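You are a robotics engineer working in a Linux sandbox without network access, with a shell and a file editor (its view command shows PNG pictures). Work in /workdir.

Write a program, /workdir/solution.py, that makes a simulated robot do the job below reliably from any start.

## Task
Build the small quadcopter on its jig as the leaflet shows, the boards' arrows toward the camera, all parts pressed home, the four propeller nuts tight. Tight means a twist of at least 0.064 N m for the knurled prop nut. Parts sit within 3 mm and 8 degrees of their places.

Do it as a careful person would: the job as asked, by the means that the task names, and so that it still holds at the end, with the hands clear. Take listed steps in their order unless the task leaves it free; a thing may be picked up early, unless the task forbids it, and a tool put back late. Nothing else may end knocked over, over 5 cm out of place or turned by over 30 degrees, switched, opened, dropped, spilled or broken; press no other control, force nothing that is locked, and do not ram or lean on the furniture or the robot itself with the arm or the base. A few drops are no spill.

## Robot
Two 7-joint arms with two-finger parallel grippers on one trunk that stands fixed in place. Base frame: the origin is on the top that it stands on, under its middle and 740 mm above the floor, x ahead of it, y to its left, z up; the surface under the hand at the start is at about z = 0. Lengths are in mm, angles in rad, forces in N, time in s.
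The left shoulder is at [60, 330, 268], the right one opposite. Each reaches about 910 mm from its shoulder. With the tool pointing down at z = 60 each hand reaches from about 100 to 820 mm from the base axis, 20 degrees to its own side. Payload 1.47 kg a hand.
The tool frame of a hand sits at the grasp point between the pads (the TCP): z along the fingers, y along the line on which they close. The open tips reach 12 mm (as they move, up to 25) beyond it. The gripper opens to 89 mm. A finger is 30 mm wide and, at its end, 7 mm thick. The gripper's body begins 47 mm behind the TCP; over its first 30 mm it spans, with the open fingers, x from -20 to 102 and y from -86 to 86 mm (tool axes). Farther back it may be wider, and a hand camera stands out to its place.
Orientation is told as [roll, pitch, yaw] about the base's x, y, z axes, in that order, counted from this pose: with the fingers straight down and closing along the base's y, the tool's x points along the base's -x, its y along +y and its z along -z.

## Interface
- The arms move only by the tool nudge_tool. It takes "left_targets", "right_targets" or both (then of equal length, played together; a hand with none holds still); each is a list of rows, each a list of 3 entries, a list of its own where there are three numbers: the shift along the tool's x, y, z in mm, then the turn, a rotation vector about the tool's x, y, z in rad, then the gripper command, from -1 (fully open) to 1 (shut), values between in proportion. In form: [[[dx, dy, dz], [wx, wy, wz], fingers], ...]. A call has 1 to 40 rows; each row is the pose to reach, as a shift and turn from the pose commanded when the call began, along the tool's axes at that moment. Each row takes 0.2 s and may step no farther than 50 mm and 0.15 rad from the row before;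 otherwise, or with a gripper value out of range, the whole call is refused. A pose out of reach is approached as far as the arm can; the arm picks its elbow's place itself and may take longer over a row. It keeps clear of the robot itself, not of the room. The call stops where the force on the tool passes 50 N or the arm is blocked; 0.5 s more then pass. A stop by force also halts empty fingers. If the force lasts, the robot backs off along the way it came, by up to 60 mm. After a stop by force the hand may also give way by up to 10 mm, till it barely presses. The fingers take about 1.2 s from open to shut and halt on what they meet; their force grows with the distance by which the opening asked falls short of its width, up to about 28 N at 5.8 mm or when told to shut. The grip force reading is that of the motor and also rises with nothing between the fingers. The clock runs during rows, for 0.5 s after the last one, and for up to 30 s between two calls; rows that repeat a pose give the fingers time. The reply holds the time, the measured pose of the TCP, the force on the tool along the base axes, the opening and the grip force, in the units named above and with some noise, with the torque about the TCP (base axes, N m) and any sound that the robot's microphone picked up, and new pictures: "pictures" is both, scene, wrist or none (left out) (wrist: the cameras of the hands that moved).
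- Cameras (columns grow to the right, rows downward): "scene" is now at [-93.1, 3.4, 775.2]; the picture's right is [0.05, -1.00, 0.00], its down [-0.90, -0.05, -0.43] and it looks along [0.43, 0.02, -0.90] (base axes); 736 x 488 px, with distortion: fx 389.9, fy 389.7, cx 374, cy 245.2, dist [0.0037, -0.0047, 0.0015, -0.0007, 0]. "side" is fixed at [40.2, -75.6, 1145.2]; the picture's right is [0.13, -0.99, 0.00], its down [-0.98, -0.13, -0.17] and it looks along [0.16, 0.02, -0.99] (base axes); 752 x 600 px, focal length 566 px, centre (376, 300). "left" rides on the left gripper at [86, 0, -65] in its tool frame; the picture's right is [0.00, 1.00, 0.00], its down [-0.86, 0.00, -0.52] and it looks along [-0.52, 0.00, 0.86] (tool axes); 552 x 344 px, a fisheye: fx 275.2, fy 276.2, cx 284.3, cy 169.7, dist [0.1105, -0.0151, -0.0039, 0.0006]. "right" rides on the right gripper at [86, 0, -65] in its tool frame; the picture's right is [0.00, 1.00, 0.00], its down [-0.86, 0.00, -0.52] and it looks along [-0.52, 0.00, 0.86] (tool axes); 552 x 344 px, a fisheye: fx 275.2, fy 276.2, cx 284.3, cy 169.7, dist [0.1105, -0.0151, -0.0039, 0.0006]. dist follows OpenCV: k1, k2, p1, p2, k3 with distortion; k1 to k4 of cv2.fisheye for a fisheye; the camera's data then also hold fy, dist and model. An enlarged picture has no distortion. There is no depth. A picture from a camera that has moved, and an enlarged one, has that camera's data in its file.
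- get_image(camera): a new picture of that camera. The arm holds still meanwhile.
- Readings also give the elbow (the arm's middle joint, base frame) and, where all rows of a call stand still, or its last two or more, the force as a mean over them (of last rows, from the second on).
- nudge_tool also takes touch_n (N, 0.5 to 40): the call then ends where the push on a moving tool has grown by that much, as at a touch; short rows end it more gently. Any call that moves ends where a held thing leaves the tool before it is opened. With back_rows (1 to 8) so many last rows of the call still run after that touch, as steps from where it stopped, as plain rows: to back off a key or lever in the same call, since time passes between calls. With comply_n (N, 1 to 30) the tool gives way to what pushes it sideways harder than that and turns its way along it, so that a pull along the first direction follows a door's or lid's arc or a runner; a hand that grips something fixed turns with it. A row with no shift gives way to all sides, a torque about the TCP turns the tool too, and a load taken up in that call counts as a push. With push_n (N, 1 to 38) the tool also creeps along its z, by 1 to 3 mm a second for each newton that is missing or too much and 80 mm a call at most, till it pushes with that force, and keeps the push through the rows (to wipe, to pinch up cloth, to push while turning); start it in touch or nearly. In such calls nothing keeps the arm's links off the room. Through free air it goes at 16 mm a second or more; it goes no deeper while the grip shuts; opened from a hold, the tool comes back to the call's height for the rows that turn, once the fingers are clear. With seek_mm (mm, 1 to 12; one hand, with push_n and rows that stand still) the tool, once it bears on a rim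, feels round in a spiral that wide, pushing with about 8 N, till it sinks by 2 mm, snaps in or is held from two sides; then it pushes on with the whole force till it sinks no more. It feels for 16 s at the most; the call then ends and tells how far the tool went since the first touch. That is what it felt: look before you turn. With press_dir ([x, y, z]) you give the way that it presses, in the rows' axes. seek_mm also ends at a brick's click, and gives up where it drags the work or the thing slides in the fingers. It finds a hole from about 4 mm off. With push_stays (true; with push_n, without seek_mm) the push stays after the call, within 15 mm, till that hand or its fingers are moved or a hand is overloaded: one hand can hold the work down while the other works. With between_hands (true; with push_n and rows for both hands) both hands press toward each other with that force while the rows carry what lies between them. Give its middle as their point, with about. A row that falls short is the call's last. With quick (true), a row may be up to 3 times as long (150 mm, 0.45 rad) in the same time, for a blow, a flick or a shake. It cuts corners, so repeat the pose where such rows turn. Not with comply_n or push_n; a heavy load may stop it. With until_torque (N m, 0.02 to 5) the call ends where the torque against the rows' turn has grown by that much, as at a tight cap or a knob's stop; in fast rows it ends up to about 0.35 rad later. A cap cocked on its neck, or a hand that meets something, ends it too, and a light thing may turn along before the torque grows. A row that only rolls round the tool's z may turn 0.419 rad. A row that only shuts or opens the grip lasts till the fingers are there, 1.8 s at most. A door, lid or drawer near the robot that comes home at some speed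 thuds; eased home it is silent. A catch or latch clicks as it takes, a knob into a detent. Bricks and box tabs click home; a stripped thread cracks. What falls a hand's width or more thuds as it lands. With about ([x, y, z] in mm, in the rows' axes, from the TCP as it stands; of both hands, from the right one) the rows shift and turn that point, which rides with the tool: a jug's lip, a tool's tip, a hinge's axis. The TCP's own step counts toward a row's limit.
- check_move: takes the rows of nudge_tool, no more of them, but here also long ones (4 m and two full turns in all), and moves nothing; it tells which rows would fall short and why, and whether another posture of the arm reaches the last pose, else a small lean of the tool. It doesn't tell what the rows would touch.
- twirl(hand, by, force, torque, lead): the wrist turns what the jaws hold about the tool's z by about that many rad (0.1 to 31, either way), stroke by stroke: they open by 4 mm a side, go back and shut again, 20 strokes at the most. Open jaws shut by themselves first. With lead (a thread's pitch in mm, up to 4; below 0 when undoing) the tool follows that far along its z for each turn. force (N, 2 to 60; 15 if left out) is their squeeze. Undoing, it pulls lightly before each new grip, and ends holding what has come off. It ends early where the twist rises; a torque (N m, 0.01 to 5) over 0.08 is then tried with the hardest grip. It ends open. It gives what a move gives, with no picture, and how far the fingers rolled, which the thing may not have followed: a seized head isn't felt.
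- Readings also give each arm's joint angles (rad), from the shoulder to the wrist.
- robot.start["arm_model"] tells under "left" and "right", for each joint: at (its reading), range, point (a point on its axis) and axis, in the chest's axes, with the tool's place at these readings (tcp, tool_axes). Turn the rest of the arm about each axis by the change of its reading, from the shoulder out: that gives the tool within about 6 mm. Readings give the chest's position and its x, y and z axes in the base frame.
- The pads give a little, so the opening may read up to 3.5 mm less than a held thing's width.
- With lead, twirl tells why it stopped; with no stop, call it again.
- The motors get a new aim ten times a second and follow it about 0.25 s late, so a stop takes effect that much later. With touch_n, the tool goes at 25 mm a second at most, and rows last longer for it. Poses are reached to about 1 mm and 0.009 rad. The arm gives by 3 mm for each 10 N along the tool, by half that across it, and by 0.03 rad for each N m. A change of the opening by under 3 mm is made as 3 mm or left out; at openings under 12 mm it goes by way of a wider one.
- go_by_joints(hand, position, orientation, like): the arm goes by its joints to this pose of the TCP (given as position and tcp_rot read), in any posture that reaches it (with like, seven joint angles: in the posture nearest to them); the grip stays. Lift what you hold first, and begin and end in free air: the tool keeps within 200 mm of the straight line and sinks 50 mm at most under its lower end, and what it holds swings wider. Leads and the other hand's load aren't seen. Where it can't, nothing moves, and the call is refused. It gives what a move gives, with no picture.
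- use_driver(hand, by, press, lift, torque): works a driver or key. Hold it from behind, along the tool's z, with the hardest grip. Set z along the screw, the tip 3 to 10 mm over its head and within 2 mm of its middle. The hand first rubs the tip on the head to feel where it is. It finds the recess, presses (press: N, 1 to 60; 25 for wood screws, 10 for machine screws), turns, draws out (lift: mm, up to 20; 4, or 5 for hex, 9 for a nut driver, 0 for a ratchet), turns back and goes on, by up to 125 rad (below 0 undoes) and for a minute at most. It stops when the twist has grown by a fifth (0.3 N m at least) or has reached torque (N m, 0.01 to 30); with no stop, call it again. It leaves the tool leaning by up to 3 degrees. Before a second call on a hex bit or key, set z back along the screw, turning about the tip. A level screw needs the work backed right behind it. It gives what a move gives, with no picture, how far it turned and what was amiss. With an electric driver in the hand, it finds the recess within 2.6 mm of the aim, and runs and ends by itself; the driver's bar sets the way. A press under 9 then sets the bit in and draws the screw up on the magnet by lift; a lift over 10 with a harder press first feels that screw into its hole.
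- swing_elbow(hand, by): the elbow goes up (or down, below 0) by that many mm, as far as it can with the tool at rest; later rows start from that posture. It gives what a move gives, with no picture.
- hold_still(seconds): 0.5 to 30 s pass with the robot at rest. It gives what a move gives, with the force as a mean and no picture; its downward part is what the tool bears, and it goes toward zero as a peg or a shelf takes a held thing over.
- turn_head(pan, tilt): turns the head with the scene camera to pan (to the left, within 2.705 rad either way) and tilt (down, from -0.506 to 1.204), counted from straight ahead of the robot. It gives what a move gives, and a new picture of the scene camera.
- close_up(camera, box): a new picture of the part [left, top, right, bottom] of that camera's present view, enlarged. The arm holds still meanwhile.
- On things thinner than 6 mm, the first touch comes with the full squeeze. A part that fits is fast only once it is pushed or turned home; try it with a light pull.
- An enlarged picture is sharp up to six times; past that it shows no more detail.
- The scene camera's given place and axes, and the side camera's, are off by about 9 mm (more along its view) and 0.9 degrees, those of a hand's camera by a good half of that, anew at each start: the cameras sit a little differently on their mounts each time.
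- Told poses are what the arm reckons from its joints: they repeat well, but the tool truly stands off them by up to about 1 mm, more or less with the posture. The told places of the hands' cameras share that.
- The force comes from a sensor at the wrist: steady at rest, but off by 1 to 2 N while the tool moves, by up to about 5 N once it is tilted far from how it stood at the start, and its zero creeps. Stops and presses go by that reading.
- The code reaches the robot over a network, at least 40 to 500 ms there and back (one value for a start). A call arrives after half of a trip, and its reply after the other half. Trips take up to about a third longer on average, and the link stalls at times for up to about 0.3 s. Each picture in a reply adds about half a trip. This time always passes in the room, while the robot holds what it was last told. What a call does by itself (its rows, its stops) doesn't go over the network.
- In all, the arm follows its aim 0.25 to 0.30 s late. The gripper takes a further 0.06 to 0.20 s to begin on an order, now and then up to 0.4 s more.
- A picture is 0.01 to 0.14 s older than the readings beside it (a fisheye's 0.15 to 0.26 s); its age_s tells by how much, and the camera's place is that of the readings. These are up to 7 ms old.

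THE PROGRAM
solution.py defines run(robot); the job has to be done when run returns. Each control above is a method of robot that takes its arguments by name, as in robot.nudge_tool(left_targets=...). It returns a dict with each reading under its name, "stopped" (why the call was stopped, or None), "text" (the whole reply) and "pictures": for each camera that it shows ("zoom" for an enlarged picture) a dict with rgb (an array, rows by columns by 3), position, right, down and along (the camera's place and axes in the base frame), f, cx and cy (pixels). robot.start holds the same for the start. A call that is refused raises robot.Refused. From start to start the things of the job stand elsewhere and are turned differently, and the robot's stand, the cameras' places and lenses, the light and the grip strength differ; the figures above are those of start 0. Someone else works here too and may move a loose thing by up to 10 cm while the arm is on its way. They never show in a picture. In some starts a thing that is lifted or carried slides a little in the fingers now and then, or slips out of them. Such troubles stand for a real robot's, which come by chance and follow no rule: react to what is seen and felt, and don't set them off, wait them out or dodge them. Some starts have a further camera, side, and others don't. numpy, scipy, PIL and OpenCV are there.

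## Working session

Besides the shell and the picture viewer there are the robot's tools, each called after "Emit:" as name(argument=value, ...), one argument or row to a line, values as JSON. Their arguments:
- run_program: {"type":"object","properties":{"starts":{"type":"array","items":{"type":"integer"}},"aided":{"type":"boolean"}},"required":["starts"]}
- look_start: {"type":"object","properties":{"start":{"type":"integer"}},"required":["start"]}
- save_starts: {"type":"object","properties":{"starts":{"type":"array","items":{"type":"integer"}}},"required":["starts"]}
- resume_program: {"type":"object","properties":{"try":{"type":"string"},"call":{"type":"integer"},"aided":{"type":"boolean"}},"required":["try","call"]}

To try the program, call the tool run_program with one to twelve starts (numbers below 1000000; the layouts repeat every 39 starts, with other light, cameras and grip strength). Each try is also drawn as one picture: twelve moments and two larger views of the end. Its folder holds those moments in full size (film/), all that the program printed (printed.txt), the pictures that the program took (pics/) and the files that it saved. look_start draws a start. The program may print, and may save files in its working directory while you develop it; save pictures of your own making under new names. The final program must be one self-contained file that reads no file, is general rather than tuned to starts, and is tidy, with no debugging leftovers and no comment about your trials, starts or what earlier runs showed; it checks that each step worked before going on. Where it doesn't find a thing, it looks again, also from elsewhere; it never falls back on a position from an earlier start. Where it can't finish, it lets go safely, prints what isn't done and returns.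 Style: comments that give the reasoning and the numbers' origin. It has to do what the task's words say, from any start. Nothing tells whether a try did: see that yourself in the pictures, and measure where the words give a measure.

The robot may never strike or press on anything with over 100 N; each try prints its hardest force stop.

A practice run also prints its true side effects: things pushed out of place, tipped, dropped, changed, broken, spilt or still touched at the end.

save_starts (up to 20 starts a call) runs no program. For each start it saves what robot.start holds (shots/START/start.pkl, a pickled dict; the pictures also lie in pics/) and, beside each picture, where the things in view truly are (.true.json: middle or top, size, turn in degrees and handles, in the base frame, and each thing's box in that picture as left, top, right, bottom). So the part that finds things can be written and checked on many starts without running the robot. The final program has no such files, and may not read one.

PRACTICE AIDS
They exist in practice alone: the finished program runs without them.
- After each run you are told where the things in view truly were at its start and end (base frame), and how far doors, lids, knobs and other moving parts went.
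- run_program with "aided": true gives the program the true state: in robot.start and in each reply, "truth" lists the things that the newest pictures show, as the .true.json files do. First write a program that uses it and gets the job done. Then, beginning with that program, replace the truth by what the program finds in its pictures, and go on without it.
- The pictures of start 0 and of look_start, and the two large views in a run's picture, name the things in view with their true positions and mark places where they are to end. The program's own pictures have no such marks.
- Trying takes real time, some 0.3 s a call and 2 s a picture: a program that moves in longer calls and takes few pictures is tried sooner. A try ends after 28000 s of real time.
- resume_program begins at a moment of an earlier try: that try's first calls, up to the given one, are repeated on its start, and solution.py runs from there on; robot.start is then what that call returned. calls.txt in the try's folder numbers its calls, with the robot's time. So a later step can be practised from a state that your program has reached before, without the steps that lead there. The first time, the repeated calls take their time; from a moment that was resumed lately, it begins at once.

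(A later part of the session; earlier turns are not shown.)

Emit:
run_program(
  starts=[338,314,327],
)

```text
start 338: the program ran to its end; ended at 2283 s after 1333 calls; force stops 0; side effects: none; picture: runs/037_start338/film.png
truly, at the start (base frame, mm): speed control board middle [131.0, 198.0, 5.0], turned 102.0 degrees; flight control board middle [264.0, -292.0, 5.0], turned 164.0 degrees; video board middle [107.0, 93.0, 5.0], turned -58.0 degrees; orange propeller middle [418.0, -68.0, 20.0], turned -13.0 degrees; teal propeller middle [396.0, -166.0, 20.0], turned -13.0 degrees; orange propeller middle [385.0, -215.0, 20.0], turned -13.0 degrees; teal propeller middle [407.0, -117.0, 20.0], turned -13.0 degrees; camera middle [525.0, -209.0, 11.0], turned 44.0 degrees; receiver middle [203.0, -35.0, 6.0], turned -173.0 degrees; battery deck middle [554.0, 329.0, 7.0], turned -11.0 degrees; small battery middle [172.0, -222.0, 12.0], turned 34.0 degrees; antenna middle [202.0, -108.0, 7.0], turned -179.0 degrees; propeller guard middle [275.0, 289.0, 15.0], turned -105.0 degrees; knurled prop nut middle [450.0, -354.0, 7.0], turned -88.0 degrees; propeller guard middle [244.0, 476.0, 15.0], turned 40.0 degrees; knurled prop nut middle [83.0, -156.0, 7.0], turned 167.0 degrees
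truly, at the end (base frame, mm): speed control board middle [345.0, 113.0, 29.0], turned -103.0 degrees; flight control board middle [345.0, 113.0, 38.0], turned -103.0 degrees; video board middle [345.0, 113.0, 47.0], turned -103.0 degrees; orange propeller middle [301.0, 191.0, 42.0], turned -102.0 degrees; teal propeller middle [272.0, 62.0, 42.0], turned 76.0 degrees; orange propeller middle [389.0, 36.0, 42.0], turned -101.0 degrees; teal propeller middle [417.0, 164.0, 42.0], turned -104.0 degrees; camera middle [276.0, 129.0, 32.0], turned -103.0 degrees; receiver middle [403.0, 100.0, 30.0], turned -103.0 degrees; battery deck middle [345.0, 113.0, 65.0], turned -103.0 degrees; small battery middle [345.0, 113.0, 74.0], turned -103.0 degrees; antenna middle [430.0, 94.0, 54.0], turned -148.0 degrees; propeller guard middle [389.0, 35.0, 36.0], turned -104.0 degrees; knurled prop nut middle [418.0, 164.0, 53.0], turned -59.0 degrees; propeller guard middle [418.0, 164.0, 36.0], turned -12.0 degrees; knurled prop nut middle [389.0, 35.0, 53.0], turned -144.0 degrees
Mounted: speed control board at x 0, y 0 of the frame.
Mounted: flight control board at x 0, y 0 of the frame.
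Mounted: video board at x 0, y 0 of the frame.
Mounted: receiver at x -60, y 0 of the frame.
Trying anew: the hand was stopped above the camera.
Trying anew: the hand was stopped above the camera.
Looking on: the camera is not where it was seen.
Mounted: camera at x 66, y 0 of the frame.
Mounted: antenna at x -88, y 0 of the frame.
Mounted: guard at x 60, y 66 of the frame.
Mounted: guard at x 60, y -66 of the frame.
Mounted: guard at x -60, y -66 of the frame.
Mounted: guard at x -60, y 66 of the frame.
Mounted: teal propeller at x 60, y 66 of the frame.
Mounted: orange propeller at x 60, y -66 of the frame.
Mounted: teal propeller at x -60, y -66 of the frame.
Mounted: orange propeller at x -60, y 66 of the frame.
Mounted: nut at x 60, y 66 of the frame.
Mounted: nut at x 60, y -66 of the frame.
Mounted: nut at x -60, y -66 of the frame.
Mounted: nut at x -60, y 66 of the frame.
Mounted: deck at x 0, y 0 of the frame.
Trying anew: the left hand did not get through.
Trying anew: the left hand did not get through.
Mounted: battery at x 0, y 0 of the frame.

start 314: the program ran to its end; ended at 2081 s after 1044 calls; force stops 0; side effects: none; picture: runs/037_start314/film.png
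truly, at the start (base frame, mm): speed control board middle [267.0, -142.0, 5.0], turned -7.0 degrees; flight control board middle [128.0, -104.0, 5.0], turned -120.0 degrees; video board middle [149.0, -19.0, 5.0], turned 163.0 degrees; orange propeller middle [420.0, -191.0, 20.0], turned -3.0 degrees; teal propeller middle [415.0, -291.0, 20.0], turned -3.0 degrees; orange propeller middle [412.0, -341.0, 20.0], turned -3.0 degrees; teal propeller middle [417.0, -241.0, 20.0], turned -3.0 degrees; camera middle [241.0, -286.0, 11.0], turned 78.0 degrees; receiver middle [176.0, 68.0, 6.0], turned 50.0 degrees; battery deck middle [457.0, 199.0, 7.0], turned -11.0 degrees; small battery middle [475.0, -65.0, 12.0], turned -177.0 degrees; antenna middle [151.0, -259.0, 7.0], turned -15.0 degrees; propeller guard middle [331.0, 263.0, 15.0], turned 93.0 degrees; knurled prop nut middle [168.0, -222.0, 7.0], turned -99.0 degrees; propeller guard middle [206.0, 401.0, 15.0], turned -40.0 degrees; knurled prop nut middle [186.0, -148.0, 7.0], turned 149.0 degrees
truly, at the end (base frame, mm): speed control board middle [345.0, 13.0, 29.0], turned -103.0 degrees; flight control board middle [345.0, 14.0, 38.0], turned -103.0 degrees; video board middle [345.0, 14.0, 47.0], turned -103.0 degrees; orange propeller middle [301.0, 91.0, 42.0], turned 79.0 degrees; teal propeller middle [418.0, 64.0, 42.0], turned 74.0 degrees; orange propeller middle [389.0, -63.0, 42.0], turned 82.0 degrees; teal propeller middle [271.0, -37.0, 42.0], turned 75.0 degrees; camera middle [276.0, 29.0, 32.0], turned -103.0 degrees; receiver middle [403.0, 0.0, 30.0], turned 77.0 degrees; battery deck middle [345.0, 14.0, 65.0], turned -103.0 degrees; small battery middle [345.0, 14.0, 74.0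], turned -103.0 degrees; antenna middle [431.0, -6.0, 54.0], turned -149.0 degrees; propeller guard middle [272.0, -37.0, 36.0], turned 79.0 degrees; knurled prop nut middle [418.0, 65.0, 53.0], turned -101.0 degrees; propeller guard middle [389.0, -64.0, 36.0], turned -18.0 degrees; knurled prop nut middle [272.0, -37.0, 53.0], turned 133.0 degrees
Mounted: speed control board at x 0, y 0 of the frame.
Mounted: flight control board at x 0, y 0 of the frame.
Mounted: video board at x 0, y 0 of the frame.
Trying anew: the receiver has moved.
Looking on: the receiver is not where it was seen.
Looking on: the receiver is not where it was seen.
Mounted: receiver at x -60, y 0 of the frame.
Mounted: camera at x 66, y 0 of the frame.
Mounted: antenna at x -88, y 0 of the frame.
Mounted: guard at x 60, y 66 of the frame.
Mounted: guard at x 60, y -66 of the frame.
Mounted: guard at x -60, y -66 of the frame.
Mounted: guard at x -60, y 66 of the frame.
Mounted: teal propeller at x 60, y 66 of the frame.
Mounted: orange propeller at x 60, y -66 of the frame.
The teal propeller did not go down; leading it on anew.
The teal propeller did not go down; leading it on anew.
Mounted: teal propeller at x -60, y -66 of the frame.
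Mounted: orange propeller at x -60, y 66 of the frame.
The nut did not go down; leading it on anew.
The nut did not go down; leading it on anew.
Mounted: nut at x 60, y 66 of the frame.
Mounted: nut at x 60, y -66 of the frame.
Mounted: nut at x -60, y -66 of the frame.
Mounted: nut at x -60, y 66 of the frame.
Mounted: deck at x 0, y 0 of the frame.
Mounted: battery at x 0, y 0 of the frame.

start 327: the program ran to its end; ended at 2012 s after 919 calls; force stops 0; side effects: none; picture: runs/037_start327/film.png
truly, at the start (base frame, mm): speed control board middle [314.0, -20.0, 5.0], turned -94.0 degrees; flight control board middle [291.0, 87.0, 5.0], turned -97.0 degrees; video board middle [195.0, 237.0, 5.0], turned 166.0 degrees; orange propeller middle [414.0, 57.0, 20.0], turned 13.0 degrees; teal propeller middle [437.0, -40.0, 20.0], turned 13.0 degrees; orange propeller middle [448.0, -89.0, 20.0], turned 13.0 degrees; teal propeller middle [425.0, 9.0, 20.0], turned 13.0 degrees; camera middle [261.0, 13.0, 11.0], turned 73.0 degrees; receiver middle [455.0, 132.0, 6.0], turned 87.0 degrees; battery deck middle [601.0, 473.0, 7.0], turned -13.0 degrees; small battery middle [528.0, 172.0, 12.0], turned 167.0 degrees; antenna middle [305.0, 15.0, 7.0], turned -75.0 degrees; propeller guard middle [201.0, 372.0, 15.0], turned -30.0 degrees; knurled prop nut middle [244.0, 87.0, 7.0], turned 170.0 degrees; propeller guard middle [455.0, 609.0, 15.0], turned -141.0 degrees; knurled prop nut middle [162.0, 13.0, 7.0], turned -155.0 degrees
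truly, at the end (base frame, mm): speed control board middle [395.0, 264.0, 29.0], turned -103.0 degrees; flight control board middle [395.0, 264.0, 38.0], turned -103.0 degrees; video board middle [395.0, 264.0, 47.0], turned -103.0 degrees; orange propeller middle [439.0, 187.0, 42.0], turned 79.0 degrees; teal propeller middle [322.0, 213.0, 42.0], turned 76.0 degrees; orange propeller middle [351.0, 342.0, 42.0], turned -99.0 degrees; teal propeller middle [468.0, 315.0, 42.0], turned 76.0 degrees; camera middle [326.0, 279.0, 32.0], turned -103.0 degrees; receiver middle [454.0, 251.0, 30.0], turned 77.0 degrees; battery deck middle [395.0, 264.0, 65.0], turned -103.0 degrees; small battery middle [395.0, 264.0, 74.0], turned 77.0 degrees; antenna middle [481.0, 244.0, 54.0], turned 143.0 degrees; propeller guard middle [468.0, 315.0, 36.0], turned -13.0 degrees; knurled prop nut middle [351.0, 341.0, 53.0], turned 150.0 degrees; propeller guard middle [439.0, 186.0, 36.0], turned -103.0 degrees; knurled prop nut middle [439.0, 186.0, 53.0], turned -130.0 degrees
Mounted: speed control board at x 0, y 0 of the frame.
Mounted: flight control board at x 0, y 0 of the frame.
Mounted: video board at x 0, y 0 of the frame.
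Mounted: receiver at x -60, y 0 of the frame.
The camera did not go down; leading it on anew.
The camera did not go down; leading it on anew.
Mounted: camera at x 66, y 0 of the frame.
Trying anew: the right hand did not get through.
The antenna has fallen out of the fingers.
Mounted: antenna at x -88, y 0 of the frame.
Mounted: guard at x 60, y 66 of the frame.
Mounted: guard at x 60, y -66 of the frame.
Mounted: guard at x -60, y -66 of the frame.
Mounted: guard at x -60, y 66 of the frame.
Mounted: teal propeller at x 60, y 66 of the frame.
Mounted: orange propeller at x 60, y -66 of the frame.
Mounted: teal propeller at x -60, y -66 of the frame.
Mounted: orange propeller at x -60, y 66 of the frame.
Mounted: nut at x 60, y 66 of the frame.
Mounted: nut at x 60, y -66 of the frame.
Mounted: nut at x -60, y -66 of the frame.
Mounted: nut at x -60, y 66 of the frame.
Trying anew: the deck has slipped out.
The deck has fallen out of the fingers.
Mounted: deck at x 0, y 0 of the frame.
Looking on: the battery is not where it was seen.
Mounted: battery at x 0, y 0 of the frame.
```

```bash
cd /workdir && cmp solution.py runs/037_start338/solution.py && echo "same as run"; python3 - <<'EOF'
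import cv2,numpy as np,glob,os
o=[]
for r in ('037_start338','037_start314','037_start327','036_start286','036_start290','036_start294','036_start302','036_start306'):
    f=sorted(glob.glob(f'runs/{r}/film/*.png'))[-1]; i=cv2.resize(cv2.imread(f),(480,320)); cv2.putText(i,r,(4,16),0,.55,(0,255,255),1); o.append(i)
cv2.imwrite('v/mm.png',np.vstack([np.hstack(o[:4]),np.hstack(o[4:])]))
EOF
```

```text
same as run
```

View /workdir/v/mm.png

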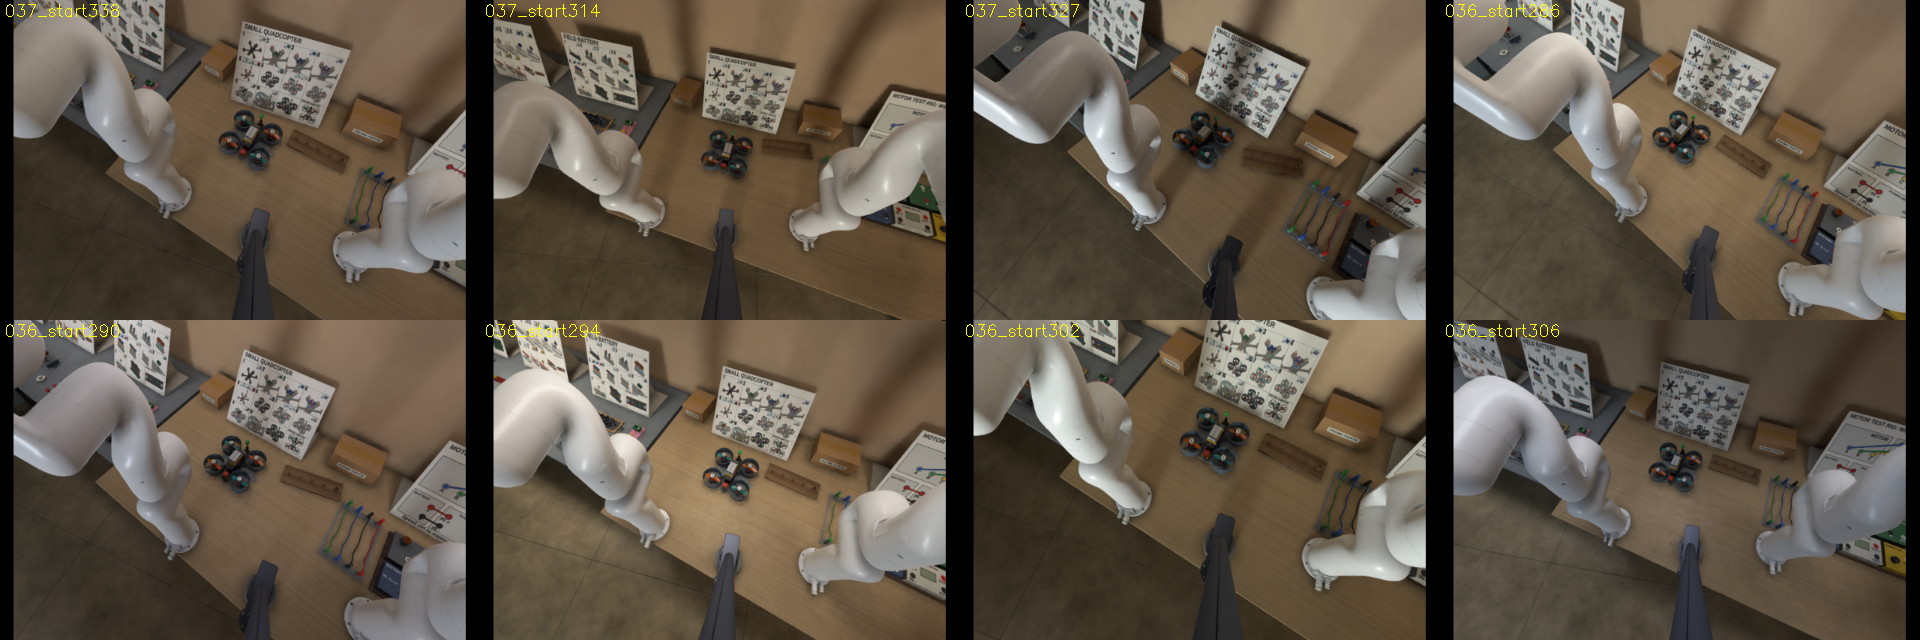

